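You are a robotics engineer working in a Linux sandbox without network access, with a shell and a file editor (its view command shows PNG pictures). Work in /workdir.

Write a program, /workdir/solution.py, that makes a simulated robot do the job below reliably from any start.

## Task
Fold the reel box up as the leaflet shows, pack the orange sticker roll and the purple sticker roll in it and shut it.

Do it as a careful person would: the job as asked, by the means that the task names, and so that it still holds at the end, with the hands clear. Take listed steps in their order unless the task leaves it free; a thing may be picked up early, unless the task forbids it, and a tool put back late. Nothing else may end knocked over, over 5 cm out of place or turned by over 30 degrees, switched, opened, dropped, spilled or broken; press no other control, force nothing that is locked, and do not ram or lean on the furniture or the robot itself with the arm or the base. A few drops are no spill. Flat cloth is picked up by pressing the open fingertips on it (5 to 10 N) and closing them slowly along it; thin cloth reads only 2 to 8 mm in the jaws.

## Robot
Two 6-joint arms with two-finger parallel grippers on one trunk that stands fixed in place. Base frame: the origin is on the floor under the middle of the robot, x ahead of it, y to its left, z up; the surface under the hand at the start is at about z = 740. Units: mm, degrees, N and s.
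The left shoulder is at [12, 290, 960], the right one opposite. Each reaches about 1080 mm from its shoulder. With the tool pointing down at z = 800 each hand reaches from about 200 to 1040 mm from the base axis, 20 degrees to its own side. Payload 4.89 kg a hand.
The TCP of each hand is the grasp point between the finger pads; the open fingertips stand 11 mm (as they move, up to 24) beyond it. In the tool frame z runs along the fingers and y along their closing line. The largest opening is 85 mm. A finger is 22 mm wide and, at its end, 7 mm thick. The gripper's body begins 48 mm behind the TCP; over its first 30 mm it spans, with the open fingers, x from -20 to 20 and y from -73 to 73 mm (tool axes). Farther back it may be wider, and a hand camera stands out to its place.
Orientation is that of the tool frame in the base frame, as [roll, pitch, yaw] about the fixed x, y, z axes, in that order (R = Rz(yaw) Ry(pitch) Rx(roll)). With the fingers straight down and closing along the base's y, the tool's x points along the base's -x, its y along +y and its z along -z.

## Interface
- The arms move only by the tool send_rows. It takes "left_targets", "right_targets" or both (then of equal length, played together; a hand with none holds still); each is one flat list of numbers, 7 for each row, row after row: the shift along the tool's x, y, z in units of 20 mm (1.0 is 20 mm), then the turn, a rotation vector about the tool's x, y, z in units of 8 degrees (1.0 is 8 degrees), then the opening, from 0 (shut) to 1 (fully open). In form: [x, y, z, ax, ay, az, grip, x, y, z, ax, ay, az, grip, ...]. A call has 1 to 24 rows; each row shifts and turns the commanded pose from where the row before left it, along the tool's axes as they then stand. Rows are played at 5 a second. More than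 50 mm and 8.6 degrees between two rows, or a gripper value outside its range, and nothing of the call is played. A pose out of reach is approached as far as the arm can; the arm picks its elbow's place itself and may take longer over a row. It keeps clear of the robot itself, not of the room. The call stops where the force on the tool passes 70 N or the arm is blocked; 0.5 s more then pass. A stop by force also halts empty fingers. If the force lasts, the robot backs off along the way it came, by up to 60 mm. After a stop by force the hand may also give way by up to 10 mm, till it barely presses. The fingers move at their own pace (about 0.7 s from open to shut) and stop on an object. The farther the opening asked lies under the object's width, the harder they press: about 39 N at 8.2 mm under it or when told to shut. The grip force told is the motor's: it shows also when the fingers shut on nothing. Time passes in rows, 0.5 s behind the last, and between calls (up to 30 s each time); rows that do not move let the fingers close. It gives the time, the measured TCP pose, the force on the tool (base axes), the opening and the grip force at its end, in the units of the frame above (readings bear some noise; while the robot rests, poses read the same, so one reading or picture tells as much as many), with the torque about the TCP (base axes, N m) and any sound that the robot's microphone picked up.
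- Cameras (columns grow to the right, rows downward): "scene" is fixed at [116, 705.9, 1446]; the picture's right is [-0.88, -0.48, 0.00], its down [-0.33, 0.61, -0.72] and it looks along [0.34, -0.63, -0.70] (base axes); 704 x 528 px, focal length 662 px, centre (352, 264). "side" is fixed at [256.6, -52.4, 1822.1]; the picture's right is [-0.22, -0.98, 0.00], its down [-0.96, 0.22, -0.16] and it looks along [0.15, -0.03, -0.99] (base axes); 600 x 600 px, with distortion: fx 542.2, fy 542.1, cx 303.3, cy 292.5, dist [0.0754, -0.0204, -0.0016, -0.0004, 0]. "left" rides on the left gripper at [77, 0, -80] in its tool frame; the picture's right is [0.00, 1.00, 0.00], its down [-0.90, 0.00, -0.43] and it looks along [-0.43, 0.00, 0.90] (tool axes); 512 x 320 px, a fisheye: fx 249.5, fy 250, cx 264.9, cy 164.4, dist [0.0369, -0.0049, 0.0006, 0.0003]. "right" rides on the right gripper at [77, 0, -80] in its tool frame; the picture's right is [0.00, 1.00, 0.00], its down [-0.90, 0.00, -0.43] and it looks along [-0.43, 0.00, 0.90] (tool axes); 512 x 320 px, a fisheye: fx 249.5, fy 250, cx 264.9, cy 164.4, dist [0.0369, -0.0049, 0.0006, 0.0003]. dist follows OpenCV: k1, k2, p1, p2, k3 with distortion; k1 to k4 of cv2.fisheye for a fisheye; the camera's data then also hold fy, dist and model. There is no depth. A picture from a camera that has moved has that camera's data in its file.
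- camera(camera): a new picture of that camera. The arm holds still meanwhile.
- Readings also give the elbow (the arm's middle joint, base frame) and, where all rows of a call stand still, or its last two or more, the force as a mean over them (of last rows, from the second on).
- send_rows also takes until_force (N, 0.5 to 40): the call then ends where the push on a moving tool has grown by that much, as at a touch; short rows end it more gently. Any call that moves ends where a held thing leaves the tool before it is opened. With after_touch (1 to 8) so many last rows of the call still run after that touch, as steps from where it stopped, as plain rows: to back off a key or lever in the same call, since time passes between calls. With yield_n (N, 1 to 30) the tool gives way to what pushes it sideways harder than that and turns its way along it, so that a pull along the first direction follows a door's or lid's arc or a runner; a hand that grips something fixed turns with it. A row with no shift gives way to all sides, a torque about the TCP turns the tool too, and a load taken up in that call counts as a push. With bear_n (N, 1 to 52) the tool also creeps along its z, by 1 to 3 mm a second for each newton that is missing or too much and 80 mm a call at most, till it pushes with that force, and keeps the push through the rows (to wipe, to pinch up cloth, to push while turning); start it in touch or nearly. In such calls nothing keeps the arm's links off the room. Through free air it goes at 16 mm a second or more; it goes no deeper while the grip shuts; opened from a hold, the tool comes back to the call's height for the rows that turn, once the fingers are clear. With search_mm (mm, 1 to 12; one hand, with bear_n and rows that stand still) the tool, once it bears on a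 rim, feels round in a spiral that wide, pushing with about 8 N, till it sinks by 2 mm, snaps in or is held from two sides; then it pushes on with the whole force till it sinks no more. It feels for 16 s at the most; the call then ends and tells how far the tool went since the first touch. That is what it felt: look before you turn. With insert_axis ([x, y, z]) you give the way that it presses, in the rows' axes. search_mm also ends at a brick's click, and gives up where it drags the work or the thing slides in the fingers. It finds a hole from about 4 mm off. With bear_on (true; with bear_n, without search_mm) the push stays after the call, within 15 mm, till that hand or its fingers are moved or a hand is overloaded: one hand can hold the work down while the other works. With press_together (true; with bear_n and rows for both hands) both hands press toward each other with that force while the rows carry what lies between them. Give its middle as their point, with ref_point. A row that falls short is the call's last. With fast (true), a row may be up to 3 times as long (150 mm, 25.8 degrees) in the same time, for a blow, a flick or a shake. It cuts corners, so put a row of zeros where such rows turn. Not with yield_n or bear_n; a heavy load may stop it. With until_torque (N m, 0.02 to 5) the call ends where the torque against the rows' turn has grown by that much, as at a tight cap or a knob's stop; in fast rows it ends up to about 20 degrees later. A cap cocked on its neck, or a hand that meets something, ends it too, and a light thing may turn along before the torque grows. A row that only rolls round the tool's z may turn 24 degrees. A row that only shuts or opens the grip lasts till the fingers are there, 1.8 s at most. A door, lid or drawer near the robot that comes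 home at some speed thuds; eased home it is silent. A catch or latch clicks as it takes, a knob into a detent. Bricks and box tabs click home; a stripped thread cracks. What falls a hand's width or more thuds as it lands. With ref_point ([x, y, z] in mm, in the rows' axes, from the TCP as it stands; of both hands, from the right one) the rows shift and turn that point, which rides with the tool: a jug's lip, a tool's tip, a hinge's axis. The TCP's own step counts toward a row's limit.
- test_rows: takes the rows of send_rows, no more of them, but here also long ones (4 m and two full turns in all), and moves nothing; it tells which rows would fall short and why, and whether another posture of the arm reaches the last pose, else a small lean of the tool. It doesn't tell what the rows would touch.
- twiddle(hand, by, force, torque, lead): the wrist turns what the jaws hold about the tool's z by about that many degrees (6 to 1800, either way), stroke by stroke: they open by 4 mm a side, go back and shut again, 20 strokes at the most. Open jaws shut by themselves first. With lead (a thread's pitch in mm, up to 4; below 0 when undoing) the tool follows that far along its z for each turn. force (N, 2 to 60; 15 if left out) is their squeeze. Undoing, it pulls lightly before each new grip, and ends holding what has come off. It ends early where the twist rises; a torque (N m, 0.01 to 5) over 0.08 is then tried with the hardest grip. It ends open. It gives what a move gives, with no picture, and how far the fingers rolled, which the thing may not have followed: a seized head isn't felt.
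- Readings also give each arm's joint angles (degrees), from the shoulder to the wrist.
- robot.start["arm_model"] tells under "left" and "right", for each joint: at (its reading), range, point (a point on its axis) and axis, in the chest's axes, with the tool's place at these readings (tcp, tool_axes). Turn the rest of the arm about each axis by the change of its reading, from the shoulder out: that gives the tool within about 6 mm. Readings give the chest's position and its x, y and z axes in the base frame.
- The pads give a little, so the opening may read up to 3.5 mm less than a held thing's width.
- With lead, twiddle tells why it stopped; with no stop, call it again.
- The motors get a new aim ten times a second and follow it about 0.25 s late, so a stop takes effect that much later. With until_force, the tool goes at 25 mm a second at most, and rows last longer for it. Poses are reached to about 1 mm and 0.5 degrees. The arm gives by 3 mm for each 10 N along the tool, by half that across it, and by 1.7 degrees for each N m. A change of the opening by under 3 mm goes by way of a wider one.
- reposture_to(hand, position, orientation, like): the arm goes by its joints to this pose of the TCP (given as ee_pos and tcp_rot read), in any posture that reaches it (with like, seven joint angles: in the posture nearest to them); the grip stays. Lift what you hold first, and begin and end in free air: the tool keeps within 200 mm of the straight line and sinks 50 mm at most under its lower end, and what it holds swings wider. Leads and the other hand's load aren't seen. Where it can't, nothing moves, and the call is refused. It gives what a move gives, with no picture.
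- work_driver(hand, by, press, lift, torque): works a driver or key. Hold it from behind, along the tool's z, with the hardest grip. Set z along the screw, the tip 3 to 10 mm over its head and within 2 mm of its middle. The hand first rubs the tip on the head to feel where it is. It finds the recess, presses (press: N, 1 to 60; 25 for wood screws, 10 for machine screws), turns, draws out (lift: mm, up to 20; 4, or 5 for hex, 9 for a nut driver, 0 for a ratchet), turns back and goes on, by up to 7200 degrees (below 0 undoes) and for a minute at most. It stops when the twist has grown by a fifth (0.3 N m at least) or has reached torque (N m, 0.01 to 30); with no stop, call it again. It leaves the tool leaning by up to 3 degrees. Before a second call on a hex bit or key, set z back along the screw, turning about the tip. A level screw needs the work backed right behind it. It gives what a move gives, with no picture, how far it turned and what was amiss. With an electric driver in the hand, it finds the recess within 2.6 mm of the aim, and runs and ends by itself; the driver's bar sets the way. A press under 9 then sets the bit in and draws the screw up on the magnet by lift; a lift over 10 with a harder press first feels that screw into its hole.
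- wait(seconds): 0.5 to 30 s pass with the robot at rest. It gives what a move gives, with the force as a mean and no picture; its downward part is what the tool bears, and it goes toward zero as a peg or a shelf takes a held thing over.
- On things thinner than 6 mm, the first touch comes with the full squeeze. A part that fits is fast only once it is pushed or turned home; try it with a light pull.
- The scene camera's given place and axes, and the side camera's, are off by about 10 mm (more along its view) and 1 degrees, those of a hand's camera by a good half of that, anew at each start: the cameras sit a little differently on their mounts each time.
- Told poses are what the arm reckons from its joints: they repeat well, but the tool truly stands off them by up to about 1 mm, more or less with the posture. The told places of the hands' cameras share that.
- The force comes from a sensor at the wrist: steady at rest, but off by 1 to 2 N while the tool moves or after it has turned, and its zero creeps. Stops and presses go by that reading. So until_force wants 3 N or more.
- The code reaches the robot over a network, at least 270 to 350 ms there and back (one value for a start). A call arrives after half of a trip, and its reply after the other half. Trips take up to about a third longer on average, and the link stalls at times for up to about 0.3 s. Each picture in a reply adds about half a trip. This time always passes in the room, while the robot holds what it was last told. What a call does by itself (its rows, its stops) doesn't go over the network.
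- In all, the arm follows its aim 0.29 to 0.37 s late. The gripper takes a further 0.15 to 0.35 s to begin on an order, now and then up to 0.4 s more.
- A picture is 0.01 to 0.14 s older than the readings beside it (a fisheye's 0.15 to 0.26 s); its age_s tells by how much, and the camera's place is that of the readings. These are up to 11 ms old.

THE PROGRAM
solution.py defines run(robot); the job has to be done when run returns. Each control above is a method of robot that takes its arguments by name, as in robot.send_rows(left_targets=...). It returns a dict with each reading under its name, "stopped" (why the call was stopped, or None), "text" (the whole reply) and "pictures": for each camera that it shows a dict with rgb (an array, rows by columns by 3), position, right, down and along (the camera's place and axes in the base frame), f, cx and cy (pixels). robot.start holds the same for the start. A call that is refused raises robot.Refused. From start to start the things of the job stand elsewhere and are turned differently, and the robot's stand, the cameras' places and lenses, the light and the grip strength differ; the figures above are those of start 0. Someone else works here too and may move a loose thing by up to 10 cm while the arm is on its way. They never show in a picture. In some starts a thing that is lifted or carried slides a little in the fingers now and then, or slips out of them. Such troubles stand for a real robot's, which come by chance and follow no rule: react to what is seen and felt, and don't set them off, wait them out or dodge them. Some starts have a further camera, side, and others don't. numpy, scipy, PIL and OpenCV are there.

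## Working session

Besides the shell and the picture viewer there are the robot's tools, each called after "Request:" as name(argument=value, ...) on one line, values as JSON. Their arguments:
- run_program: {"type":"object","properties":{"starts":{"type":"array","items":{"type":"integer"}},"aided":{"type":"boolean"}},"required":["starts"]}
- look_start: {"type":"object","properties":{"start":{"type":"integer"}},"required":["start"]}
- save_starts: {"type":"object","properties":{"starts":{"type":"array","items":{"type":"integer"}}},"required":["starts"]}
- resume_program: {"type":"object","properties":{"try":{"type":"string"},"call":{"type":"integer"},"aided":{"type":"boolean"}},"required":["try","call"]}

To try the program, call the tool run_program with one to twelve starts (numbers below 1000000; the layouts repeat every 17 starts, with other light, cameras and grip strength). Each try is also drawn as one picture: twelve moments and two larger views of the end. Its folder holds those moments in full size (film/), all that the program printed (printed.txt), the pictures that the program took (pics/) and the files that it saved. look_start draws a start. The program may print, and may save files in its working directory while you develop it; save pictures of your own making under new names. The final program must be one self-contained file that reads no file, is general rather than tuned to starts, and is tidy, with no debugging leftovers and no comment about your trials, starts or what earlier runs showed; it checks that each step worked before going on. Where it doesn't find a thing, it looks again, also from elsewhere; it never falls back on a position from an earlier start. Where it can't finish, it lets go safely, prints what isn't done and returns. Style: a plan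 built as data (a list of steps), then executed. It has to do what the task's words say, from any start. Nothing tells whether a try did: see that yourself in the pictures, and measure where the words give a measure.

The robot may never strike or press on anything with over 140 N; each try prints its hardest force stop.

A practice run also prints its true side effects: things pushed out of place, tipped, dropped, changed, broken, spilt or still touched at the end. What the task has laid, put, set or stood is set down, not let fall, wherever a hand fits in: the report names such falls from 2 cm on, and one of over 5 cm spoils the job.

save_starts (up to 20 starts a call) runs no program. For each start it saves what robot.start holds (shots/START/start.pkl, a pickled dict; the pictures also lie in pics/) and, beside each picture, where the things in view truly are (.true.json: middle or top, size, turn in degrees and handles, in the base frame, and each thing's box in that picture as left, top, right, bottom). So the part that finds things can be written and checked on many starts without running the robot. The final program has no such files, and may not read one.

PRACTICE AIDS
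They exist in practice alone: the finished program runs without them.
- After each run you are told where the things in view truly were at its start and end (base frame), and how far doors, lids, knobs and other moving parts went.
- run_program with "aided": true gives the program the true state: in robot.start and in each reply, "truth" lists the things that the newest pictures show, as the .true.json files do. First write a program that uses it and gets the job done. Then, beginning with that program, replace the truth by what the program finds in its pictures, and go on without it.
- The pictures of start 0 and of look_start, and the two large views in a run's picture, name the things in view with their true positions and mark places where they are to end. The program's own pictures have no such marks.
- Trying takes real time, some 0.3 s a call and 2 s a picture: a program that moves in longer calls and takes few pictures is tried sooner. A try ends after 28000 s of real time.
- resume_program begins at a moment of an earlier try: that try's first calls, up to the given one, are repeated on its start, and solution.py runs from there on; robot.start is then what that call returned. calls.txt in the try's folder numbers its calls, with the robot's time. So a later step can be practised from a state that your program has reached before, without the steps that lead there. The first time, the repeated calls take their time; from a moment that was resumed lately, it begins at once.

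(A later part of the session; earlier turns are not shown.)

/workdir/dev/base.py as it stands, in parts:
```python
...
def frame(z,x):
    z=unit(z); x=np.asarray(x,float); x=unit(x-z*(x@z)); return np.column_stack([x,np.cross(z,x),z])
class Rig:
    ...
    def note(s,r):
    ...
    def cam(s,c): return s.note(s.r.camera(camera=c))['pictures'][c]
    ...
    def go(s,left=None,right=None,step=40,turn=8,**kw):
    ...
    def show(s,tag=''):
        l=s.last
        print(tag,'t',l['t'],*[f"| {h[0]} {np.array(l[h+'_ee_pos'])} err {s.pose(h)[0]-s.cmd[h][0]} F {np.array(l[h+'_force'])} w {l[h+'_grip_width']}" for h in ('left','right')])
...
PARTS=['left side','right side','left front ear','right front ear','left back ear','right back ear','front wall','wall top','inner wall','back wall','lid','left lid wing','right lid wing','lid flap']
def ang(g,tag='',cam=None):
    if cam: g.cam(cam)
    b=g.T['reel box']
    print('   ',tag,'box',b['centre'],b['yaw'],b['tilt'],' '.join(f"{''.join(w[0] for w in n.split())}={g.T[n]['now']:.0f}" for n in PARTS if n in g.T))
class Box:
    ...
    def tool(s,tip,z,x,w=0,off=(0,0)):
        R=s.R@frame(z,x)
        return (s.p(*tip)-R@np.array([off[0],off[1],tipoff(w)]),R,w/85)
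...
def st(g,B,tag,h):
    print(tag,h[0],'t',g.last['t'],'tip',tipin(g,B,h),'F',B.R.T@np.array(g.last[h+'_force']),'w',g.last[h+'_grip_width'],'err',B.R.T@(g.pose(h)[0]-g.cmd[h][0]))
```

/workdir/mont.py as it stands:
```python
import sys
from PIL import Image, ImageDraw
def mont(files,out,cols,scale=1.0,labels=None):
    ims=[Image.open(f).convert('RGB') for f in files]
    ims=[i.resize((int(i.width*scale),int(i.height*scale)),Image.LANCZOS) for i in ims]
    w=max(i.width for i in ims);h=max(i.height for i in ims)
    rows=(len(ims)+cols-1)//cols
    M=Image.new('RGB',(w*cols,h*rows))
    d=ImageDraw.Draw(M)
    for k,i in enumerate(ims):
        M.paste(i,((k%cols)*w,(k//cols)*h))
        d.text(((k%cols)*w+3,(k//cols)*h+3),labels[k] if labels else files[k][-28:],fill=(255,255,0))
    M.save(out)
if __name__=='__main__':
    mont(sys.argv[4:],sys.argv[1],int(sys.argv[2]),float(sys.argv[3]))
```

Request:
run_program(starts=[7], aided=true)

```text
start 7: the program ran to its end; ended at 37 s after 26 calls; force stops 0; side effects: reel box is still touched; picture: runs/004_start7/film.png
truly, at the start (base frame, mm): reel box middle [437.0, 64.0, 741.0], turned 9.0 degrees; sticker roll middle [389.0, -202.0, 750.0], turned 72.0 degrees; reel box inside top [437.0, 65.0, 743.0], turned 9.0 degrees; sticker roll middle [595.0, -358.0, 750.0], turned 42.0 degrees; reel box right side middle [534.0, 79.0, 741.0], turned to -0.0 degrees (shut 90.0, open 0.0); reel box right back ear middle [519.0, 180.0, 741.0], turned to 0.0 degrees (shut 90.0, open 0.0); reel box right front ear middle [550.0, -25.0, 741.0], turned to -0.0 degrees (shut 90.0, open 0.0); reel box back wall middle [422.0, 166.0, 741.0], turned to -0.0 degrees (shut 90.0, open 0.0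); reel box front wall middle [453.0, -39.0, 741.0], turned to -0.0 degrees (shut 90.0, open 0.0); reel box right lid wing middle [493.0, 279.0, 741.0], turned to 0.0 degrees (shut 90.0, open 0.0); reel box wall top middle [457.0, -66.0, 741.0], turned to -0.0 degrees (shut 90.0, open 0.0); reel box inner wall middle [461.0, -92.0, 741.0], turned to 0.0 degrees (shut 90.0, open 0.0); reel box left side middle [340.0, 49.0, 741.0], turned to -0.0 degrees (shut 90.0, open 0.0); reel box lid middle [407.0, 262.0, 741.0], turned to 0.0 degrees (shut 90.0, open 0.0); leaflet middle [830.0, -30.0, 873.0], turned -86.0 degrees; reel box left back ear middle [325.0, 150.0, 741.0], turned to 0.0 degrees (shut 90.0, open 0.0)
truly, at the end (base frame, mm): reel box middle [437.0, 63.0, 741.0], turned 8.0 degrees; sticker roll middle [389.0, -202.0, 750.0], turned 72.0 degrees; reel box inside top [437.0, 65.0, 743.0], turned 8.0 degrees; sticker roll middle [595.0, -358.0, 750.0], turned 42.0 degrees; reel box back wall middle [422.0, 165.0, 741.0], turned to 0.1 degrees (shut 90.0, open 0.0); reel box right side middle [534.0, 77.0, 742.0], turned to 0.1 degrees (shut 90.0, open 0.0); reel box left back ear middle [325.0, 150.0, 742.0], turned to 0.1 degrees (shut 90.0, open 0.0); reel box right front ear middle [549.0, -27.0, 742.0], turned to -0.0 degrees (shut 90.0, open 0.0); reel box left side middle [340.0, 49.0, 742.0], turned to 0.1 degrees (shut 90.0, open 0.0); reel box right back ear middle [519.0, 179.0, 742.0], turned to 0.1 degrees (shut 90.0, open 0.0); reel box lid middle [408.0, 262.0, 742.0], turned to -0.1 degrees (shut 90.0, open 0.0); reel box left lid wing middle [320.0, 252.0, 742.0], turned to 0.0 degrees (shut 90.0, open 0.0); reel box front wall middle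 [452.0, -39.0, 742.0], turned to -0.0 degrees (shut 90.0, open 0.0); reel box right lid wing middle [494.0, 278.0, 742.0], turned to -0.0 degrees (shut 90.0, open 0.0); reel box wall top middle [456.0, -66.0, 742.0], turned to -0.0 degrees (shut 90.0, open 0.0); reel box left front ear middle [355.0, -55.0, 742.0], turned to -0.0 degrees (shut 90.0, open 0.0)
truly, parts that move: reel box right side turns from 90 (shut) to 0 (open) degrees: -0 at the start, -0 to 8.5 on the way, 0.1 at the end; reel box right back ear turns from 90 (shut) to 0 (open) degrees: 0 at the start, 0 to 0.1 on the way, 0.1 at the end; reel box right front ear turns from 90 (shut) to 0 (open) degrees: -0 at the start, -0 to -0 on the way, -0 at the end; reel box back wall turns from 90 (shut) to 0 (open) degrees: -0 at the start, -0 to 0.1 on the way, 0.1 at the end; reel box front wall turns from 90 (shut) to 0 (open) degrees: -0 at the start, -0 to -0 on the way, -0 at the end; reel box right lid wing turns from 90 (shut) to 0 (open) degrees: 0 at the start, 0 to 0 on the way, -0 at the end; reel box wall top turns from 90 (shut) to 0 (open) degrees: -0 at the start, -0 to -0 on the way, -0 at the end; reel box inner wall turns from 90 (shut) to 0 (open) degrees: 0 at the start, 0 to 0 on the way, -0 at the end
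.9   2.7] F [-1.   1.3 13.2] w 0.0 err [-0.3  0.   4.6]
l-4 l t 10.7 tip [-20.3  59.9   2.6] F [-2.1  1.3 19.4] w 0.0 err [-0.3  0.1  6.5]
r3 r t 12.3 tip [139.4 -30.1   3.2] F [0.7 0.4 0.5] w 0.0 err [-0.7 -0.1  0.2]
r1 r t 13.5 tip [139.1 -29.9   1.5] F [0.9 1.2 0.7] w 0.0 err [-1.   0.1  0.5]
r0 r t 14.7 tip [140.2 -29.6  -0. ] F [0.3 0.9 0.6] w 0.0 err [ 0.1  0.5 -0. ]
r-1 r t 15.9 tip [140.1 -29.4  -0. ] F [1.  0.6 1.9] w 0.0 err [-0.   0.6  1. ]
r-2 r t 17.1 tip [140.1 -29.4  -0.1] F [0.5 0.2 4.5] w 0.0 err [-0.   0.6  1.9]
r0.5 r t 18.3 tip [139.7 -29.6  -0. ] F [-0.2  0.   0.3] w 0.0 err [-0.4  0.5 -0.5]
r135 r t 19.8 tip [135.2 -30.2   0.6] F [ 0.7  0.9 -0.4] w 0.0 err [ 0.1 -0.2  0.1]
r133 r t 21.0 tip [133.4 -29.7   1. ] F [ 2.4  0.8 -0.4] w 0.0 err [0.3 0.3 0.5]
r132 r t 22.2 tip [133.4 -29.8   0.8] F [5.3 1.2 0. ] w 0.0 err [1.2 0.2 0.3]
r131 r t 23.4 tip [133.1 -30.1   1.3] F [ 7.3 -0.2 -0.5] w 0.0 err [ 1.8 -0.   0.8]
     box [437.0, 63.0, 741.0] 9.0 0 ls=0 rs=1 rfe=-0 lbe=0 rbe=0 fw=-0 wt=-0 iw=-0 bw=0 l=-0 llw=0 rlw=-0
arc5 r t 25.6 tip [132.4 -30.5   4.1] F [ 6.5 -1.4 -2.3] w 0.0 err [ 1.2 -0.4 -0.6]
     box [437.0, 63.0, 741.0] 9.0 0 ls=0 rs=4 rfe=-0 lbe=0 rbe=0 fw=-0 wt=-0 iw=-0 bw=0 l=-0 llw=0 rlw=-0
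arc10 r t 27.2 tip [131.9 -30.4   8.5] F [ 5.  -1.2 -2. ] w 0.0 err [ 1.1 -0.3 -0.4]
     box [437.0, 63.0, 741.0] 9.0 0 ls=0 rs=8 rfe=-0 lbe=0 rbe=0 fw=-0 wt=-0 iw=-0 bw=0 l=-0 llw=0 rlw=-0
arc15 r t 28.9 tip [129.7 -29.6  12.8] F [-0.1  0.3 -0.8] w 0.0 err [-0.1  0.4 -0.1]
     box [437.0, 63.0, 741.0] 8.0 0 ls=0 rs=0 rfe=-0 lbe=0 rbe=0 fw=-0 wt=-0 iw=-0 bw=0 l=-0 llw=0 rlw=-0
arc20 r t 30.6 tip [128.4 -29.3  16.6] F [-0.5 -0.2 -0.7] w 0.0 err [-0.4  0.7 -0.3]
     box [437.0, 63.0, 741.0] 8.0 0 ls=0 rs=0 rfe=-0 lbe=0 rbe=0 fw=-0 wt=-0 iw=-0 bw=0 l=-0 llw=0 rlw=-0
arc25 r t 32.2 tip [126.7 -29.4  21.1] F [ 0.3 -0.1  0.2] w 0.0 err [-0.5  0.6  0.3]
     box [437.0, 63.0, 741.0] 8.0 0 ls=0 rs=0 rfe=-0 lbe=0 rbe=0 fw=-0 wt=-0 iw=-0 bw=0 l=-0 llw=0 rlw=-0
arc30 r t 33.8 tip [124.9 -29.4  24.6] F [ 0.6  0.3 -0.4] w 0.0 err [-0.5  0.6  0.1]
     box [437.0, 63.0, 741.0] 8.0 0 ls=0 rs=0 rfe=-0 lbe=0 rbe=0 fw=-0 wt=-0 iw=-0 bw=0 l=-0 llw=0 rlw=-0
     box [437.0, 63.0, 741.0] 8.0 0 ls=0 rs=0 rfe=-0 lbe=0 rbe=0 fw=-0 wt=-0 iw=-0 bw=0 l=-0 llw=0 rlw=-0
    rel box [437.0, 63.0, 741.0] 8.0 0 ls=0 rs=0 lfe=-0 rfe=-0 lbe=0 rbe=0 fw=-0 wt=-0 iw=-0 bw=0 l=-0 llw=0 rlw=-0
 l t 36.2 tip [-20.3  59.7   2.6] F [-1.8  0.4 18.7] w 0.0 err [-0.3 -0.1  6.5]
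```

```bash
cd /workdir; head -20 $(ls -d runs/*|tail -1)/printed.txt
```

```text
above l t 4.0 tip [-20.4  59.8  15.2] F [ 0.7  0.4 -0.6] w 0.0 err [-0.3 -0.2  0.2]
above r t 4.0 tip [139.7 -29.7  14.9] F [-0.6 -0.   0.5] w 0.0 err [-0.4  0.4 -0.1]
l4 l t 5.6 tip [-20.5  60.    4. ] F [0.3 0.4 0.3] w 0.0 err [-0.5  0.1  0. ]
l2 l t 6.9 tip [-20.5  60.    3.6] F [0.2 0.4 3.9] w 0.0 err [-0.5  0.1  1.6]
l0 l t 8.1 tip [-20.3  59.8   3.1] F [-0.6  0.8  7.7] w 0.0 err [-0.3 -0.1  3. ]
l-2 l t 9.3 tip [-20.3  59.9   2.7] F [-1.   1.3 13.2] w 0.0 err [-0.3  0.   4.6]
l-4 l t 10.7 tip [-20.3  59.9   2.6] F [-2.1  1.3 19.4] w 0.0 err [-0.3  0.1  6.5]
r3 r t 12.3 tip [139.4 -30.1   3.2] F [0.7 0.4 0.5] w 0.0 err [-0.7 -0.1  0.2]
r1 r t 13.5 tip [139.1 -29.9   1.5] F [0.9 1.2 0.7] w 0.0 err [-1.   0.1  0.5]
r0 r t 14.7 tip [140.2 -29.6  -0. ] F [0.3 0.9 0.6] w 0.0 err [ 0.1  0.5 -0. ]
r-1 r t 15.9 tip [140.1 -29.4  -0. ] F [1.  0.6 1.9] w 0.0 err [-0.   0.6  1. ]
r-2 r t 17.1 tip [140.1 -29.4  -0.1] F [0.5 0.2 4.5] w 0.0 err [-0.   0.6  1.9]
r0.5 r t 18.3 tip [139.7 -29.6  -0. ] F [-0.2  0.   0.3] w 0.0 err [-0.4  0.5 -0.5]
r135 r t 19.8 tip [135.2 -30.2   0.6] F [ 0.7  0.9 -0.4] w 0.0 err [ 0.1 -0.2  0.1]
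r133 r t 21.0 tip [133.4 -29.7   1. ] F [ 2.4  0.8 -0.4] w 0.0 err [0.3 0.3 0.5]
r132 r t 22.2 tip [133.4 -29.8   0.8] F [5.3 1.2 0. ] w 0.0 err [1.2 0.2 0.3]
r131 r t 23.4 tip [133.1 -30.1   1.3] F [ 7.3 -0.2 -0.5] w 0.0 err [ 1.8 -0.   0.8]
     box [437.0, 63.0, 741.0] 9.0 0 ls=0 rs=1 rfe=-0 lbe=0 rbe=0 fw=-0 wt=-0 iw=-0 bw=0 l=-0 llw=0 rlw=-0
arc5 r t 25.6 tip [132.4 -30.5   4.1] F [ 6.5 -1.4 -2.3] w 0.0 err [ 1.2 -0.4 -0.6]
     box [437.0, 63.0, 741.0] 9.0 0 ls=0 rs=4 rfe=-0 lbe=0 rbe=0 fw=-0 wt=-0 iw=-0 bw=0 l=-0 llw=0 rlw=-0
```

```bash
cd /workdir; cat > dev/e2.py <<'E'
def run(robot):
    g=Rig(robot); B=Box(437.36,63.66,8.79)
    zl=[0,-.45,-1]; Z=(0,0,-1); X=(-1,0,0)
    g.go(left=[B.tool((-40,0,120),zl,(-1,0,0)),B.tool((-40,0,15),zl,(-1,0,0))],right=[B.tool((140,0,120),Z,(0,-1,0)),B.tool((140,0,15),Z,(0,-1,0))])
    g.cam('scene')
    r=g.go(left=[B.tool((-40,0,-10),zl,(-1,0,0))],right=[B.tool((140,0,-.7),Z,(0,-1,0))],step=4); st(g,B,f'l','left')
    z=-.3;X=(0,-1,0)
    for x in (130,128,126,125):
        r=g.go(right=[B.tool((x,0,z),Z,X)],step=4); st(g,B,f'r{x}','right')
    x0=x
    for a in (5,10,15,20,25,30,35,40,45):
        a_=np.radians(a)
        p=(x0-46*(1-np.cos(a_))+1.5*np.sin(a_),0,z+48*np.sin(a_))
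        g.go(right=[B.tool(p,Z,X)],step=2); st(g,B,f'arc{a}','right'); ang(g,'')
    g.go(right=[B.tool((p[0]+20,0,p[2]),Z,X)],step=5); ang(g,'rel')
    g.note(robot.wait(seconds=10)); ang(g,'rel')
    st(g,B,'','left')
E
sed -i "s/def ang(g,tag='',cam=None):/def ang(g,tag='',cam=None,all=False):/; s/for n in PARTS if n in g.T))/for n in PARTS if n in g.T and abs(g.T[n]['now'])>.7))/" dev/base.py
cat dev/base.py dev/e2.py > solution.py
```

```text
(no output)
```

Request:
run_program(starts=[7], aided=true)

```text
start 7: the program ran to its end; ended at 41 s after 18 calls; force stops 0; side effects: reel box is still touched; picture: runs/005_start7/film.png
truly, at the start (base frame, mm): reel box middle [437.0, 64.0, 741.0], turned 9.0 degrees; sticker roll middle [389.0, -202.0, 750.0], turned 72.0 degrees; reel box inside top [437.0, 65.0, 743.0], turned 9.0 degrees; sticker roll middle [595.0, -358.0, 750.0], turned 42.0 degrees; reel box right side middle [534.0, 79.0, 741.0], turned to -0.0 degrees (shut 90.0, open 0.0); reel box right back ear middle [519.0, 180.0, 741.0], turned to 0.0 degrees (shut 90.0, open 0.0); reel box right front ear middle [550.0, -25.0, 741.0], turned to -0.0 degrees (shut 90.0, open 0.0); reel box back wall middle [422.0, 166.0, 741.0], turned to -0.0 degrees (shut 90.0, open 0.0); reel box front wall middle [453.0, -39.0, 741.0], turned to -0.0 degrees (shut 90.0, open 0.0); reel box right lid wing middle [493.0, 279.0, 741.0], turned to 0.0 degrees (shut 90.0, open 0.0); reel box wall top middle [457.0, -66.0, 741.0], turned to -0.0 degrees (shut 90.0, open 0.0); reel box inner wall middle [461.0, -92.0, 741.0], turned to 0.0 degrees (shut 90.0, open 0.0); reel box left side middle [340.0, 49.0, 741.0], turned to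 -0.0 degrees (shut 90.0, open 0.0); reel box lid middle [407.0, 262.0, 741.0], turned to 0.0 degrees (shut 90.0, open 0.0); leaflet middle [830.0, -30.0, 873.0], turned -86.0 degrees; reel box left back ear middle [325.0, 150.0, 741.0], turned to 0.0 degrees (shut 90.0, open 0.0)
truly, at the end (base frame, mm): reel box middle [438.0, 63.0, 741.0], turned 9.0 degrees; sticker roll middle [389.0, -202.0, 750.0], turned 72.0 degrees; reel box inside top [438.0, 65.0, 743.0], turned 9.0 degrees; sticker roll middle [595.0, -358.0, 750.0], turned 42.0 degrees; reel box left side middle [341.0, 48.0, 741.0], turned to 0.1 degrees (shut 90.0, open 0.0); reel box right side middle [535.0, 78.0, 743.0], turned to 2.5 degrees (shut 90.0, open 0.0); reel box back wall middle [422.0, 165.0, 741.0], turned to 0.1 degrees (shut 90.0, open 0.0); reel box left back ear middle [325.0, 150.0, 742.0], turned to 0.1 degrees (shut 90.0, open 0.0); reel box right back ear middle [519.0, 180.0, 742.0], turned to 0.1 degrees (shut 90.0, open 0.0); reel box front wall middle [454.0, -39.0, 742.0], turned to 0.0 degrees (shut 90.0, open 0.0); reel box right front ear middle [551.0, -26.0, 743.0], turned to -0.0 degrees (shut 90.0, open 0.0); reel box left front ear middle [357.0, -55.0, 742.0], turned to 0.0 degrees (shut 90.0, open 0.0); reel box wall top middle [458.0, -66.0, 742.0], turned to -0.0 degrees (shut 90.0, open 0.0); reel box inner wall middle [462.0, -93.0, 742.0], turned to -0.0 degrees (shut 90.0, open 0.0); reel box lid middle [407.0, 262.0, 742.0], turned to -0.1 degrees (shut 90.0, open 0.0); reel box left lid wing middle [320.0, 252.0, 742.0], turned to 0.0 degrees (shut 90.0, open 0.0)
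truly, parts that move: reel box right side turns from 90 (shut) to 0 (open) degrees: -0 at the start, -0 to 17.1 on the way, 2.5 at the end; reel box right back ear turns from 90 (shut) to 0 (open) degrees: 0 at the start, 0 to 0.1 on the way, 0.1 at the end; reel box right front ear turns from 90 (shut) to 0 (open) degrees: -0 at the start, -0 to -0 on the way, -0 at the end; reel box back wall turns from 90 (shut) to 0 (open) degrees: -0 at the start, -0 to 0.1 on the way, 0.1 at the end; reel box front wall turns from 90 (shut) to 0 (open) degrees: -0 at the start, -0 to -0 on the way, 0 at the end; reel box right lid wing turns from 90 (shut) to 0 (open) degrees: 0 at the start, 0 to 0 on the way, 0 at the end; reel box wall top turns from 90 (shut) to 0 (open) degrees: -0 at the start, -0 to -0 on the way, -0 at the end; reel box inner wall turns from 90 (shut) to 0 (open) degrees: 0 at the start, 0 to 0 on the way, -0 at the end
l l t 7.8 tip [-40.4  -0.4   2.5] F [-5.6  4.4 34.4] w 0.0 err [-0.4 -0.1 12.3]
r130 r t 9.4 tip [130.4  -0.6   0.1] F [2.4 2.4 2.9] w 0.0 err [ 0.5 -0.6  0.4]
r128 r t 10.7 tip [128.3  -0.4  -0. ] F [3.  2.2 2.1] w 0.0 err [ 0.3 -0.4  0.3]
r126 r t 11.9 tip [127.8  -0.4   0.1] F [6.  2.8 1.3] w 0.0 err [ 1.8 -0.4  0.4]
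r125 r t 13.1 tip [127.6  -0.6  -0.1] F [8.2 1.9 1.5] w 0.0 err [ 2.4 -0.6  0.2]
arc5 r t 14.7 tip [127.2  -0.7   2.8] F [ 8.1  3.6 -0.3] w 0.0 err [ 2.1 -0.7 -1.1]
     box [438.0, 63.0, 741.0] 9.0 0 rs=4
arc10 r t 16.4 tip [127.   -0.7   7.3] F [ 7.4  3.8 -1.9] w 0.0 err [ 2.4 -0.7 -0.8]
     box [438.0, 63.0, 741.0] 9.0 0 rs=9
arc15 r t 18.0 tip [126.1  -0.7  10.9] F [ 7.1  4.  -2.2] w 0.0 err [ 2.2 -0.7 -1.2]
     box [438.0, 63.0, 741.0] 9.0 0 rs=13
arc20 r t 19.5 tip [124.8  -0.7  14.9] F [ 8.4  3.3 -2.2] w 0.0 err [ 2.  -0.6 -1.2]
     box [438.0, 63.0, 741.0] 9.0 0 rs=17
arc25 r t 21.1 tip [120.9  -0.7  19.3] F [ 1.2  2.6 -0.1] w 0.0 err [-0.5 -0.6 -0.7]
     box [438.0, 63.0, 741.0] 9.0 0 rs=2
arc30 r t 22.7 tip [119.7   0.   23.1] F [ 1.   3.2 -0.2] w 0.0 err [ 0.1  0.1 -0.6]
     box [438.0, 63.0, 741.0] 9.0 0 rs=2
arc35 r t 24.4 tip [117.5   0.1  26.7] F [0.5 1.6 0.4] w 0.0 err [ 0.   0.2 -0.5]
     box [438.0, 63.0, 741.0] 9.0 0 rs=2
arc40 r t 26.0 tip [114.8  -0.4  30.4] F [ 1.   2.2 -0.5] w 0.0 err [-0.4 -0.3 -0.2]
     box [438.0, 63.0, 741.0] 9.0 0 rs=2
arc45 r t 27.6 tip [112.6  -0.4  32.9] F [0.4 2.8 0.2] w 0.0 err [ 0.  -0.4 -0.8]
     box [438.0, 63.0, 741.0] 9.0 0 rs=2
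    rel box [438.0, 63.0, 741.0] 9.0 0 rs=2
    rel box [438.0, 63.0, 741.0] 9.0 0 rs=2
 l t 41.1 tip [-39.7  -0.9   2.6] F [-4.2  3.  34.2] w 0.0 err [ 0.2 -0.6 12.4]
```

```bash
cd /workdir; cat > dev/e2.py <<'E'
def run(robot):
    g=Rig(robot); B=Box(437.36,63.66,8.79)
    zl=[-.2,-.45,-1]; Z=(0,0,-1); X=(0,-1,0)
    g.go(left=[B.tool((-50,0,120),zl,(-1,0,0)),B.tool((-50,0,15),zl,(-1,0,0))],right=[B.tool((140,0,120),Z,(0,-1,0)),B.tool((140,0,15),Z,(0,-1,0))]) if 0 else None
    zl=[.2,-.45,-1]
    g.go(left=[B.tool((-50,0,120),zl,(-1,0,0)),B.tool((-50,0,15),zl,(-1,0,0))],right=[B.tool((140,0,120),Z,(0,-1,0)),B.tool((140,0,15),Z,(0,-1,0))])
    g.cam('scene')
    r=g.go(left=[B.tool((-50,0,-10),zl,(-1,0,0))],right=[B.tool((140,0,-.7),Z,(0,-1,0))],step=4); st(g,B,f'l','left')
    A=lambda: g.T['right side']['now']
    for k in range(4):
        a0=A(); pts=[]
        if a0>14: break
        e=lambda a:np.array([74.1+48*np.cos(np.radians(a))+1.5*np.sin(np.radians(a)),0,48*np.sin(np.radians(a))])
        o=np.array([7-4,0,-e(a0)[2]-.5])
        g.go(right=[B.tool((135,0,-.5),Z,X),B.tool(e(a0)+o,Z,X)],step=6); st(g,B,'in','right')
        for j in range(1,4):
            p=e(a0+8*j)+o
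            g.go(right=[B.tool(p,Z,X)],step=7); st(g,B,f'arc','right'); ang(g,'')
        g.go(right=[B.tool(p+[15,0,0],Z,X)],step=8); ang(g,'rel')
    # push with the finger leaning 45 degrees
    Z=(-1,0,-1)
    g.go(right=[B.tool((150,0,40),Z,X),B.tool((135,0,6.5),Z,X)],step=20)
    for x in (120,115,110,105,100):
        g.go(right=[B.tool((x,0,6.5),Z,X)],step=5); st(g,B,f'wedge','right'); ang(g,'')
    g.cam('right')
    for a in (50,70,90,105,120,135,150):
        def tp(a):
            a_=np.radians(a); u=np.array([np.cos(a_),0,np.sin(a_)]); n=np.array([np.sin(a_),0,-np.cos(a_)])
            return np.array([74.1,0,1.5])+u*34+n*9
        def zz(a): 
            b=np.radians(np.interp(a,[40,120],[45,25])); return (-np.sin(b),0,-np.cos(b))
        a0=A()
        g.go(right=[B.tool(tp(b),zz(b),X) for b in np.linspace(max(a0,35),a,6)],step=10); st(g,B,f'push{a}','right'); ang(g,'')
        g.go(right=[B.tool(tp(b),zz(b),X) for b in np.linspace(a,max(a-60,20),6)],step=10); st(g,B,f'back','right'); ang(g,'rel')
    g.note(robot.wait(seconds=20)); ang(g,'rel')
    g.cam('right')
E
cat dev/base.py dev/e2.py > solution.py
```

```text
(no output)
```

Request:
run_program(starts=[7], aided=true)

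```text
start 7: the program ran to its end; ended at 101 s after 46 calls; force stops 0; side effects: reel box is still touched; reel box right side is still touched; picture: runs/006_start7/film.png
truly, at the start (base frame, mm): reel box middle [437.0, 64.0, 741.0], turned 9.0 degrees; sticker roll middle [389.0, -202.0, 750.0], turned 72.0 degrees; reel box inside top [437.0, 65.0, 743.0], turned 9.0 degrees; sticker roll middle [595.0, -358.0, 750.0], turned 42.0 degrees; reel box right side middle [534.0, 79.0, 741.0], turned to -0.0 degrees (shut 90.0, open 0.0); reel box right back ear middle [519.0, 180.0, 741.0], turned to 0.0 degrees (shut 90.0, open 0.0); reel box right front ear middle [550.0, -25.0, 741.0], turned to -0.0 degrees (shut 90.0, open 0.0); reel box back wall middle [422.0, 166.0, 741.0], turned to -0.0 degrees (shut 90.0, open 0.0); reel box front wall middle [453.0, -39.0, 741.0], turned to -0.0 degrees (shut 90.0, open 0.0); reel box right lid wing middle [493.0, 279.0, 741.0], turned to 0.0 degrees (shut 90.0, open 0.0); reel box wall top middle [457.0, -66.0, 741.0], turned to -0.0 degrees (shut 90.0, open 0.0); reel box inner wall middle [461.0, -92.0, 741.0], turned to 0.0 degrees (shut 90.0, open 0.0); reel box left side middle [340.0, 49.0, 741.0], turned to -0.0 degrees (shut 90.0, open 0.0); reel box lid middle [407.0, 262.0, 741.0], turned to 0.0 degrees (shut 90.0, open 0.0); leaflet middle [830.0, -30.0, 873.0], turned -86.0 degrees; reel box left back ear middle [325.0, 150.0, 741.0], turned to 0.0 degrees (shut 90.0, open 0.0)
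truly, at the end (base frame, mm): reel box middle [436.0, 62.0, 741.0], turned 9.0 degrees; sticker roll middle [389.0, -202.0, 750.0], turned 72.0 degrees; reel box inside top [436.0, 64.0, 743.0], turned 9.0 degrees; sticker roll middle [595.0, -358.0, 750.0], turned 42.0 degrees; reel box right side middle [511.0, 74.0, 766.0], turned to 85.3 degrees (shut 90.0, open 0.0); reel box left side middle [339.0, 48.0, 742.0], turned to 0.4 degrees (shut 90.0, open 0.0); reel box left back ear middle [324.0, 149.0, 742.0], turned to 0.3 degrees (shut 90.0, open 0.0); reel box right back ear middle [496.0, 175.0, 765.0], turned to -0.2 degrees (shut 90.0, open 0.0); reel box back wall middle [421.0, 164.0, 742.0], turned to 0.2 degrees (shut 90.0, open 0.0); reel box right front ear middle [527.0, -30.0, 765.0], turned to -0.0 degrees (shut 90.0, open 0.0); reel box left front ear middle [355.0, -56.0, 742.0], turned to 0.0 degrees (shut 90.0, open 0.0); reel box front wall middle [452.0, -40.0, 742.0], turned to 0.1 degrees (shut 90.0, open 0.0); reel box wall top middle [456.0, -67.0, 742.0], turned to -0.0 degrees (shut 90.0, open 0.0); reel box inner wall middle [460.0, -94.0, 742.0], turned to -0.0 degrees (shut 90.0, open 0.0); reel box left lid wing middle [319.0, 251.0, 742.0], turned to 0.0 degrees (shut 90.0, open 0.0); reel box lid middle [406.0, 261.0, 742.0], turned to -0.2 degrees (shut 90.0, open 0.0)
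truly, parts that move: reel box right side turns from 90 (shut) to 0 (open) degrees: -0 at the start, -0 to 132.8 on the way, 85.3 at the end; reel box right back ear turns from 90 (shut) to 0 (open) degrees: 0 at the start, -0.2 to 0 on the way, -0.2 at the end; reel box right front ear turns from 90 (shut) to 0 (open) degrees: -0 at the start, -0 to -0 on the way, -0 at the end; reel box back wall turns from 90 (shut) to 0 (open) degrees: -0 at the start, -0 to 0.2 on the way, 0.2 at the end; reel box front wall turns from 90 (shut) to 0 (open) degrees: -0 at the start, -0 to 0.1 on the way, 0.1 at the end; reel box right lid wing turns from 90 (shut) to 0 (open) degrees: 0 at the start, 0 to 0 on the way, 0 at the end; reel box wall top turns from 90 (shut) to 0 (open) degrees: -0 at the start, -0 to -0 on the way, -0 at the end; reel box inner wall turns from 90 (shut) to 0 (open) degrees: 0 at the start, 0 to 0 on the way, -0 at the end
x [437.0, 63.0, 741.0] 9.0 0 rs=44
    rel box [437.0, 63.0, 741.0] 9.0 0 rs=18
wedge r t 40.0 tip [120.3   0.1   7.4] F [3.9 3.4 1. ] w 0.0 err [0.3 0.1 1. ]
     box [437.0, 63.0, 741.0] 9.0 0 rs=18
wedge r t 41.3 tip [119.7  -0.2   9.1] F [14.2  4.7  4.2] w 0.0 err [ 4.6 -0.3  2.7]
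     box [437.0, 63.0, 741.0] 9.0 0 rs=20
wedge r t 42.4 tip [118.2  -0.1  12.2] F [20.8  5.2  8.2] w 0.0 err [ 8.  -0.2  5.9]
     box [437.0, 63.0, 741.0] 9.0 0 rs=24
wedge r t 43.6 tip [116.3  -0.4  14.4] F [29.6  4.  13.9] w 0.0 err [11.1 -0.5  8.2]
     box [436.0, 63.0, 741.0] 9.0 0 rs=27
wedge r t 44.8 tip [113.5  -1.1  16.7] F [32.6  3.2 17.9] w 0.0 err [13.3 -1.2 10.5]
     box [435.0, 62.0, 741.0] 8.0 0 rs=31
push50 r t 47.8 tip [107.7  -0.7  25. ] F [12.2  0.8  6. ] w 0.0 err [ 4.7 -0.7  3.4]
     box [435.0, 62.0, 741.0] 8.0 0 rs=43
back r t 50.0 tip [116.8  -1.2  10.5] F [19.   1.9  8.2] w 0.0 err [ 7.5 -1.2  6. ]
    rel box [435.0, 62.0, 741.0] 8.0 0 rs=22
push70 r t 52.3 tip [97.7 -1.1 33.8] F [9.8 2.8 4.7] w 0.0 err [ 3.5 -1.1  3.4]
     box [435.0, 62.0, 741.0] 8.0 0 rs=59
back r t 54.5 tip [116.4  -0.9  10.9] F [18.1  1.8  9.2] w 0.0 err [ 7.1 -1.   6.4]
    rel box [435.0, 62.0, 741.0] 8.0 0 rs=23
push90 r t 56.7 tip [85.4 -0.7 39.5] F [6.6 0.6 6.6] w 0.0 err [ 2.3 -0.7  4. ]
     box [435.0, 62.0, 741.0] 8.0 0 rs=78
back r t 58.9 tip [113.8  -0.8  16.5] F [15.3  2.9 11. ] w 0.0 err [ 5.7 -0.9  5.9]
    rel box [435.0, 62.0, 741.0] 8.0 0 rs=32
push105 r t 61.7 tip [75.9 -0.3 40.4] F [4.  2.1 6.4] w 0.0 err [ 2.  -0.5  3.7]
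     box [435.0, 62.0, 741.0] 8.0 0 rs=91
back r t 64.0 tip [108.   -0.5  24. ] F [9.6 3.3 9. ] w 0.0 err [ 3.4 -0.5  4.9]
    rel box [435.0, 62.0, 741.0] 8.0 0 rs=44
push120 r t 67.1 tip [66.3 -0.4 38.3] F [2.5 3.8 6.6] w 0.0 err [ 1.4 -0.5  2.8]
     box [435.0, 62.0, 741.0] 8.0 0 rs=105
back r t 69.3 tip [101.7  -0.3  30.2] F [6.6 1.1 8.8] w 0.0 err [ 2.7 -0.3  3.8]
    rel box [435.0, 62.0, 741.0] 8.0 0 rs=58
push135 r t 72.3 tip [58.1 -0.1 33.3] F [3.7 2.7 2.5] w 0.0 err [ 1.6 -0.1  1.4]
     box [435.0, 62.0, 741.0] 8.0 0 rs=119
back r t 74.5 tip [91.8  0.1 32.5] F [0.6 2.8 0.8] w 0.0 err [0.2 0.1 0.6]
    rel box [435.0, 62.0, 741.0] 8.0 0 rs=73
push150 r t 77.2 tip [50.9 -0.  28. ] F [4.1 1.7 2.1] w 0.0 err [ 1.6 -0.1  1.8]
     box [435.0, 62.0, 741.0] 8.0 0 rs=133
back r t 79.5 tip [83.2  0.4 36.4] F [0.8 2.  0.9] w 0.0 err [0.  0.5 1. ]
    rel box [435.0, 62.0, 741.0] 9.0 0 rs=85
    rel box [436.0, 62.0, 741.0] 9.0 0 rs=85
```

```bash
cd /workdir; head -50 $(ls -d runs/*|tail -1)/printed.txt
```

```text
l l t 7.0 tip [-50.1  -0.1   4. ] F [-2.9  4.  37. ] w 0.0 err [-0.1  0.3 13.8]
in r t 8.6 tip [127.2   0.6   0.5] F [8.6 4.  1.6] w 0.0 err [1.9 0.5 1. ]
arc r t 9.7 tip [126.8   0.6   6.4] F [ 9.3  3.7 -1.2] w 0.0 err [1.8 0.6 0.2]
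     box [437.0, 63.0, 741.0] 9.0 0 rs=8
arc r t 11.0 tip [125.6   0.2  12.3] F [ 8.4  3.5 -2.4] w 0.0 err [ 1.8  0.2 -0.4]
     box [437.0, 63.0, 742.0] 9.0 0 rs=14
arc r t 12.2 tip [120.6  -0.4  19.1] F [1.  2.8 0. ] w 0.0 err [-1.  -0.4  0.1]
     box [437.0, 63.0, 741.0] 9.0 0 rs=2
    rel box [437.0, 63.0, 741.0] 9.0 0 rs=2
in r t 15.9 tip [127.5   0.3   0.6] F [10.1  3.5  1.1] w 0.0 err [2.3 0.3 1.1]
arc r t 17.2 tip [127.1   0.4   6.7] F [ 8.2  3.5 -0.9] w 0.0 err [2.3 0.4 0.5]
     box [437.0, 63.0, 741.0] 9.0 0 rs=10
arc r t 18.4 tip [124.9   0.2  12.7] F [ 7.6  2.9 -2.1] w 0.0 err [1.6 0.2 0. ]
     box [437.0, 63.0, 742.0] 9.0 0 rs=18
arc r t 19.7 tip [122.3   0.1  18.8] F [ 7.3  2.4 -2.7] w 0.0 err [ 1.4  0.1 -0.1]
     box [437.0, 63.0, 742.0] 9.0 0 rs=25
    rel box [437.0, 63.0, 741.0] 9.0 0 rs=7
in r t 23.3 tip [132.5  -0.    3.6] F [19.5  4.6  2.9] w 0.0 err [ 7.2 -0.   4.1]
arc r t 24.5 tip [130.3   0.   10. ] F [16.5  3.5  2.8] w 0.0 err [ 6.1 -0.   3.9]
     box [437.0, 63.0, 741.0] 9.0 0 rs=19
arc r t 25.8 tip [128.   -0.1  15.6] F [17.8  1.8  2.4] w 0.0 err [ 5.8 -0.2  3.2]
     box [437.0, 63.0, 741.0] 9.0 0 rs=27
arc r t 26.9 tip [124.2  -0.2  22.3] F [13.9  2.9  3.7] w 0.0 err [ 4.9 -0.2  3.9]
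     box [437.0, 63.0, 741.0] 9.0 0 rs=35
    rel box [437.0, 63.0, 741.0] 9.0 0 rs=13
in r t 30.8 tip [132.4  -0.4   3.9] F [19.7  2.7  4.9] w 0.0 err [ 7.9 -0.4  4.4]
arc r t 32.0 tip [129.5  -0.3  11. ] F [17.7  1.   5.6] w 0.0 err [ 6.8 -0.3  5.1]
     box [437.0, 63.0, 741.0] 9.0 0 rs=27
arc r t 33.1 tip [126.2  -0.4  16.8] F [16.7  2.9  5.8] w 0.0 err [ 6.2 -0.4  4.8]
     box [437.0, 63.0, 741.0] 9.0 0 rs=35
arc r t 34.5 tip [121.4  -0.6  22.6] F [13.1  1.6  5.5] w 0.0 err [ 5.  -0.6  5.1]
     box [437.0, 63.0, 741.0] 9.0 0 rs=44
    rel box [437.0, 63.0, 741.0] 9.0 0 rs=18
wedge r t 40.0 tip [120.3   0.1   7.4] F [3.9 3.4 1. ] w 0.0 err [0.3 0.1 1. ]
     box [437.0, 63.0, 741.0] 9.0 0 rs=18
wedge r t 41.3 tip [119.7  -0.2   9.1] F [14.2  4.7  4.2] w 0.0 err [ 4.6 -0.3  2.7]
     box [437.0, 63.0, 741.0] 9.0 0 rs=20
wedge r t 42.4 tip [118.2  -0.1  12.2] F [20.8  5.2  8.2] w 0.0 err [ 8.  -0.2  5.9]
     box [437.0, 63.0, 741.0] 9.0 0 rs=24
wedge r t 43.6 tip [116.3  -0.4  14.4] F [29.6  4.  13.9] w 0.0 err [11.1 -0.5  8.2]
     box [436.0, 63.0, 741.0] 9.0 0 rs=27
wedge r t 44.8 tip [113.5  -1.1  16.7] F [32.6  3.2 17.9] w 0.0 err [13.3 -1.2 10.5]
     box [435.0, 62.0, 741.0] 8.0 0 rs=31
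push50 r t 47.8 tip [107.7  -0.7  25. ] F [12.2  0.8  6. ] w 0.0 err [ 4.7 -0.7  3.4]
     box [435.0, 62.0, 741.0] 8.0 0 rs=43
back r t 50.0 tip [116.8  -1.2  10.5] F [19.   1.9  8.2] w 0.0 err [ 7.5 -1.2  6. ]
    rel box [435.0, 62.0, 741.0] 8.0 0 rs=22
push70 r t 52.3 tip [97.7 -1.1 33.8] F [9.8 2.8 4.7] w 0.0 err [ 3.5 -1.1  3.4]
     box [435.0, 62.0, 741.0] 8.0 0 rs=59
back r t 54.5 tip [116.4  -0.9  10.9] F [18.1  1.8  9.2] w 0.0 err [ 7.1 -1.   6.4]
```

```bash
cd /workdir; cat >> dev/base.py <<'E'
CAMR=np.array([[0,1,0],[-.9031,0,-.4294],[-.4294,0,.9031]]).T
def lookpose(cam,along,down):
    R=frame(along,np.cross(down,along))@CAMR.T
    return np.array(cam)-R@np.array([77,0,-80.]),R
E
cat > dev/e2.py <<'E'
def run(robot):
    g=Rig(robot); B=Box(436,62.3,8.7)
    g.cam('scene')
    Z=(0,0,-1); X=(0,-1,0)
    p,R=g.cmd['right']; g.go(right=[(p+B.R@[25,0,0],R)]); ang(g,'free')
    g.go(right=[B.tool((115,0,70),Z,(-1,0,0))]); ang(g,'free')
    X=(1,0,0)
    Z=(-.25,.25,-1)
    g.go(right=[B.tool((115,0,70),Z,(0,-1,0)),B.tool((115,0,70),Z,X),B.tool((110,0,36),Z,X)])
    def tp(a,r=36):
        a_=np.radians(a); u=np.array([np.cos(a_),0,np.sin(a_)]); n=np.array([np.sin(a_),0,-np.cos(a_)])
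        return np.array([74.1,0,1.5])+u*r+n*1.5+[11,0,-2.5]
    for a in (120,135,145,155,165,172):
        g.go(right=[B.tool(tp(b),Z,X) for b in np.linspace(85,a,8)],step=10); st(g,B,f'push{a}','right'); ang(g,'')
        g.go(right=[B.tool(tp(b),Z,X) for b in np.linspace(a,55,10)],step=10); ang(g,'rel')
    g.note(robot.wait(seconds=30)); ang(g,'rel')
    g.go(left=[B.tool((-50,0,100),(0,0,-1),(-1,0,0)),B.tool((-50,100,150),(0,0,-1),(-1,0,0))],right=[B.tool((115,0,100),Z,X),B.tool((0,-200,200),Z,(0,-1,0)),B.tool((0,-200,200),Z,(-1,0,0))])
    ang(g,'free','scene')
    g.go(left=[((450,150,900),frame((0,0,-1),(0,1,0)),0)])
    p,R=lookpose((450,0,940),(0,1,0),(0,0,1)); 
    g.go(right=[(p+[0,-50,50],frame((0,0,-1),(0,1,0))),(p+[0,-50,0],frame((0,.7,-.7),(0,1,1))),(p,lookpose((450,0,940),(0,1,0),(0,0,-1))[1])][:2]); g.show()
    p,R=lookpose((450,0,940),(0,1,0),(0,0,-1)); g.go(right=[(p,R,1)]); g.show()
    g.cam('right')
    g.go(left=[(None,None,.5)]); g.cam('right')
    g.go(left=[(None,frame((0,0,-1),(-1,0,0)),0)]); g.cam('right')
E
cat dev/base.py dev/e2.py > solution.py
```

```text
(no output)
```

Request:
resume_program(try="006_start7", call=45, aided=true)

```text
start 7: the program ran to its end; ended at 206 s after 29 calls; force stops 0; side effects: none; picture: runs/007_start7/film.png
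truly, at the start (base frame, mm): reel box middle [437.0, 64.0, 741.0], turned 9.0 degrees; sticker roll middle [389.0, -202.0, 750.0], turned 72.0 degrees; reel box inside top [437.0, 65.0, 743.0], turned 9.0 degrees; sticker roll middle [595.0, -358.0, 750.0], turned 42.0 degrees; reel box right side middle [534.0, 79.0, 741.0], turned to -0.0 degrees (shut 90.0, open 0.0); reel box right back ear middle [519.0, 180.0, 741.0], turned to 0.0 degrees (shut 90.0, open 0.0); reel box right front ear middle [550.0, -25.0, 741.0], turned to -0.0 degrees (shut 90.0, open 0.0); reel box back wall middle [422.0, 166.0, 741.0], turned to -0.0 degrees (shut 90.0, open 0.0); reel box front wall middle [453.0, -39.0, 741.0], turned to -0.0 degrees (shut 90.0, open 0.0); reel box right lid wing middle [493.0, 279.0, 741.0], turned to 0.0 degrees (shut 90.0, open 0.0); reel box wall top middle [457.0, -66.0, 741.0], turned to -0.0 degrees (shut 90.0, open 0.0); reel box inner wall middle [461.0, -92.0, 741.0], turned to 0.0 degrees (shut 90.0, open 0.0); reel box left side middle [340.0, 49.0, 741.0], turned to -0.0 degrees (shut 90.0, open 0.0); reel box lid middle [407.0, 262.0, 741.0], turned to 0.0 degrees (shut 90.0, open 0.0); leaflet middle [830.0, -30.0, 873.0], turned -86.0 degrees; reel box left back ear middle [325.0, 150.0, 741.0], turned to 0.0 degrees (shut 90.0, open 0.0)
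truly, at the end (base frame, mm): reel box middle [437.0, 63.0, 741.0], turned 9.0 degrees; sticker roll middle [389.0, -202.0, 750.0], turned 72.0 degrees; reel box inside top [437.0, 64.0, 743.0], turned 9.0 degrees; sticker roll middle [595.0, -358.0, 750.0], turned 42.0 degrees; reel box right back ear middle [511.0, 173.0, 765.0], turned to -33.6 degrees (shut 90.0, open 0.0); reel box back wall middle [422.0, 165.0, 742.0], turned to 0.2 degrees (shut 90.0, open 0.0); reel box right side middle [511.0, 74.0, 766.0], turned to 87.8 degrees (shut 90.0, open 0.0); reel box right front ear middle [542.0, -22.0, 765.0], turned to -33.6 degrees (shut 90.0, open 0.0); reel box front wall middle [453.0, -39.0, 742.0], turned to 0.1 degrees (shut 90.0, open 0.0); reel box lid middle [407.0, 262.0, 742.0], turned to -0.2 degrees (shut 90.0, open 0.0); reel box left back ear middle [325.0, 150.0, 742.0], turned to 0.3 degrees (shut 90.0, open 0.0); reel box wall top middle [457.0, -66.0, 742.0], turned to -0.0 degrees (shut 90.0, open 0.0); reel box right lid wing middle [493.0, 278.0, 742.0], turned to -0.0 degrees (shut 90.0, open 0.0); reel box left side middle [340.0, 48.0, 742.0], turned to 0.5 degrees (shut 90.0, open 0.0); reel box inner wall middle [461.0, -93.0, 742.0], turned to -0.0 degrees (shut 90.0, open 0.0); reel box left front ear middle [356.0, -56.0, 742.0], turned to 0.0 degrees (shut 90.0, open 0.0)
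truly, parts that move: reel box right side turns from 90 (shut) to 0 (open) degrees: -0 at the start, -0 to 151.1 on the way, 87.8 at the end; reel box right back ear turns from 90 (shut) to 0 (open) degrees: 0 at the start, -40.7 to 0 on the way, -33.6 at the end; reel box right front ear turns from 90 (shut) to 0 (open) degrees: -0 at the start, -40.8 to -0 on the way, -33.6 at the end; reel box back wall turns from 90 (shut) to 0 (open) degrees: -0 at the start, -0 to 0.3 on the way, 0.2 at the end; reel box front wall turns from 90 (shut) to 0 (open) degrees: -0 at the start, -0 to 0.1 on the way, 0.1 at the end; reel box right lid wing turns from 90 (shut) to 0 (open) degrees: 0 at the start, 0 to 0 on the way, -0 at the end; reel box wall top turns from 90 (shut) to 0 (open) degrees: -0 at the start, -0 to -0 on the way, -0 at the end; reel box inner wall turns from 90 (shut) to 0 (open) degrees: 0 at the start, 0 to 0 on the way, -0 at the end
    free box [436.0, 62.0, 741.0] 9.0 0 rs=69
    free box [436.0, 62.0, 741.0] 9.0 0 rs=69
push120 r t 116.2 tip [69.1 -1.3 31.3] F [4.1 3.6 0.4] w 0.0 err [ 0.7 -1.3  0.3]
     box [437.0, 62.0, 741.0] 9.0 0 rs=119
    rel box [437.0, 62.0, 741.0] 9.0 0 rs=69
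push135 r t 122.1 tip [62.  -1.1 26.5] F [4.6 3.1 2.2] w 0.0 err [ 1.3 -1.   1. ]
     box [437.0, 62.0, 741.0] 9.0 0 rs=133
    rel box [437.0, 62.0, 741.0] 9.0 0 rs=73
push145 r t 128.0 tip [59.5 -0.9 24.3] F [8.3 4.  5.5] w 0.0 err [ 3.  -0.8  3.5]
     box [437.0, 62.0, 741.0] 9.0 0 rs=138 rfe=-5 rbe=-5
    rel box [437.0, 62.0, 741.0] 9.0 0 rs=77 rfe=-1 rbe=-1
push155 r t 133.8 tip [57.9 -1.  22.2] F [ 9.8  2.8 10.2] w 0.0 err [ 4.7 -1.   6.7]
     box [437.0, 62.0, 741.0] 9.0 0 rs=142 rfe=-13 rbe=-13
    rel box [437.0, 62.0, 741.0] 9.0 0 rs=80 rfe=-6 rbe=-6
push165 r t 139.6 tip [56.2 -0.7 19.6] F [ 8.3  0.2 19.7] w 0.0 err [ 5.5 -0.7  9.8]
     box [437.0, 62.0, 741.0] 9.0 0 rs=146 rfe=-25 rbe=-25
    rel box [437.0, 62.0, 741.0] 9.0 0 rs=84 rfe=-16 rbe=-16
push172 r t 145.4 tip [54.8 -0.7 17. ] F [ 8.6  1.5 24.5] w 0.0 err [ 5.1 -0.8 11.5]
     box [437.0, 63.0, 741.0] 9.0 0 rs=151 rfe=-41 rbe=-41
    rel box [437.0, 63.0, 741.0] 9.0 0 rs=88 rfe=-34 rbe=-34
    rel box [437.0, 63.0, 741.0] 9.0 0 rs=88 rfe=-34 rbe=-34
    free box [437.0, 63.0, 741.0] 9.0 0 rs=88 rfe=-34 rbe=-34
 t 195.4 | l [450.6 147.7 888.2] err [  0.6  -2.3 -11.8] F [-0.2 -2.6  2.2] w 0.0 | r [ 455.2   14.9 1011.6] err [  5.2 -40.4  36.4] F [ 0.  -2.   0.6] w 0.0
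 t 198.2 | l [450.5 147.6 888.3] err [  0.5  -2.4 -11.7] F [ 0.  -2.8  2.2] w 0.0 | r [458.8   7.8 926.7] err [  8.8 -97.5  21.9] F [0.6 0.6 0.1] w 85.3
```

```bash
cd /workdir; d=$(ls -d runs/*|tail -1); ls $d/pics | tr '\n' ' '; python3 mont.py /tmp/a.png 2 1.5 $(ls $d/pics/*right.png | tail -3) $(ls $d/pics/*scene.png | tail -1)
```

```text
061_scene.json 061_scene.png 088_scene.json 088_scene.png 092_right.json 092_right.png 095_right.json 095_right.png 097_right.json 097_right.png 
```

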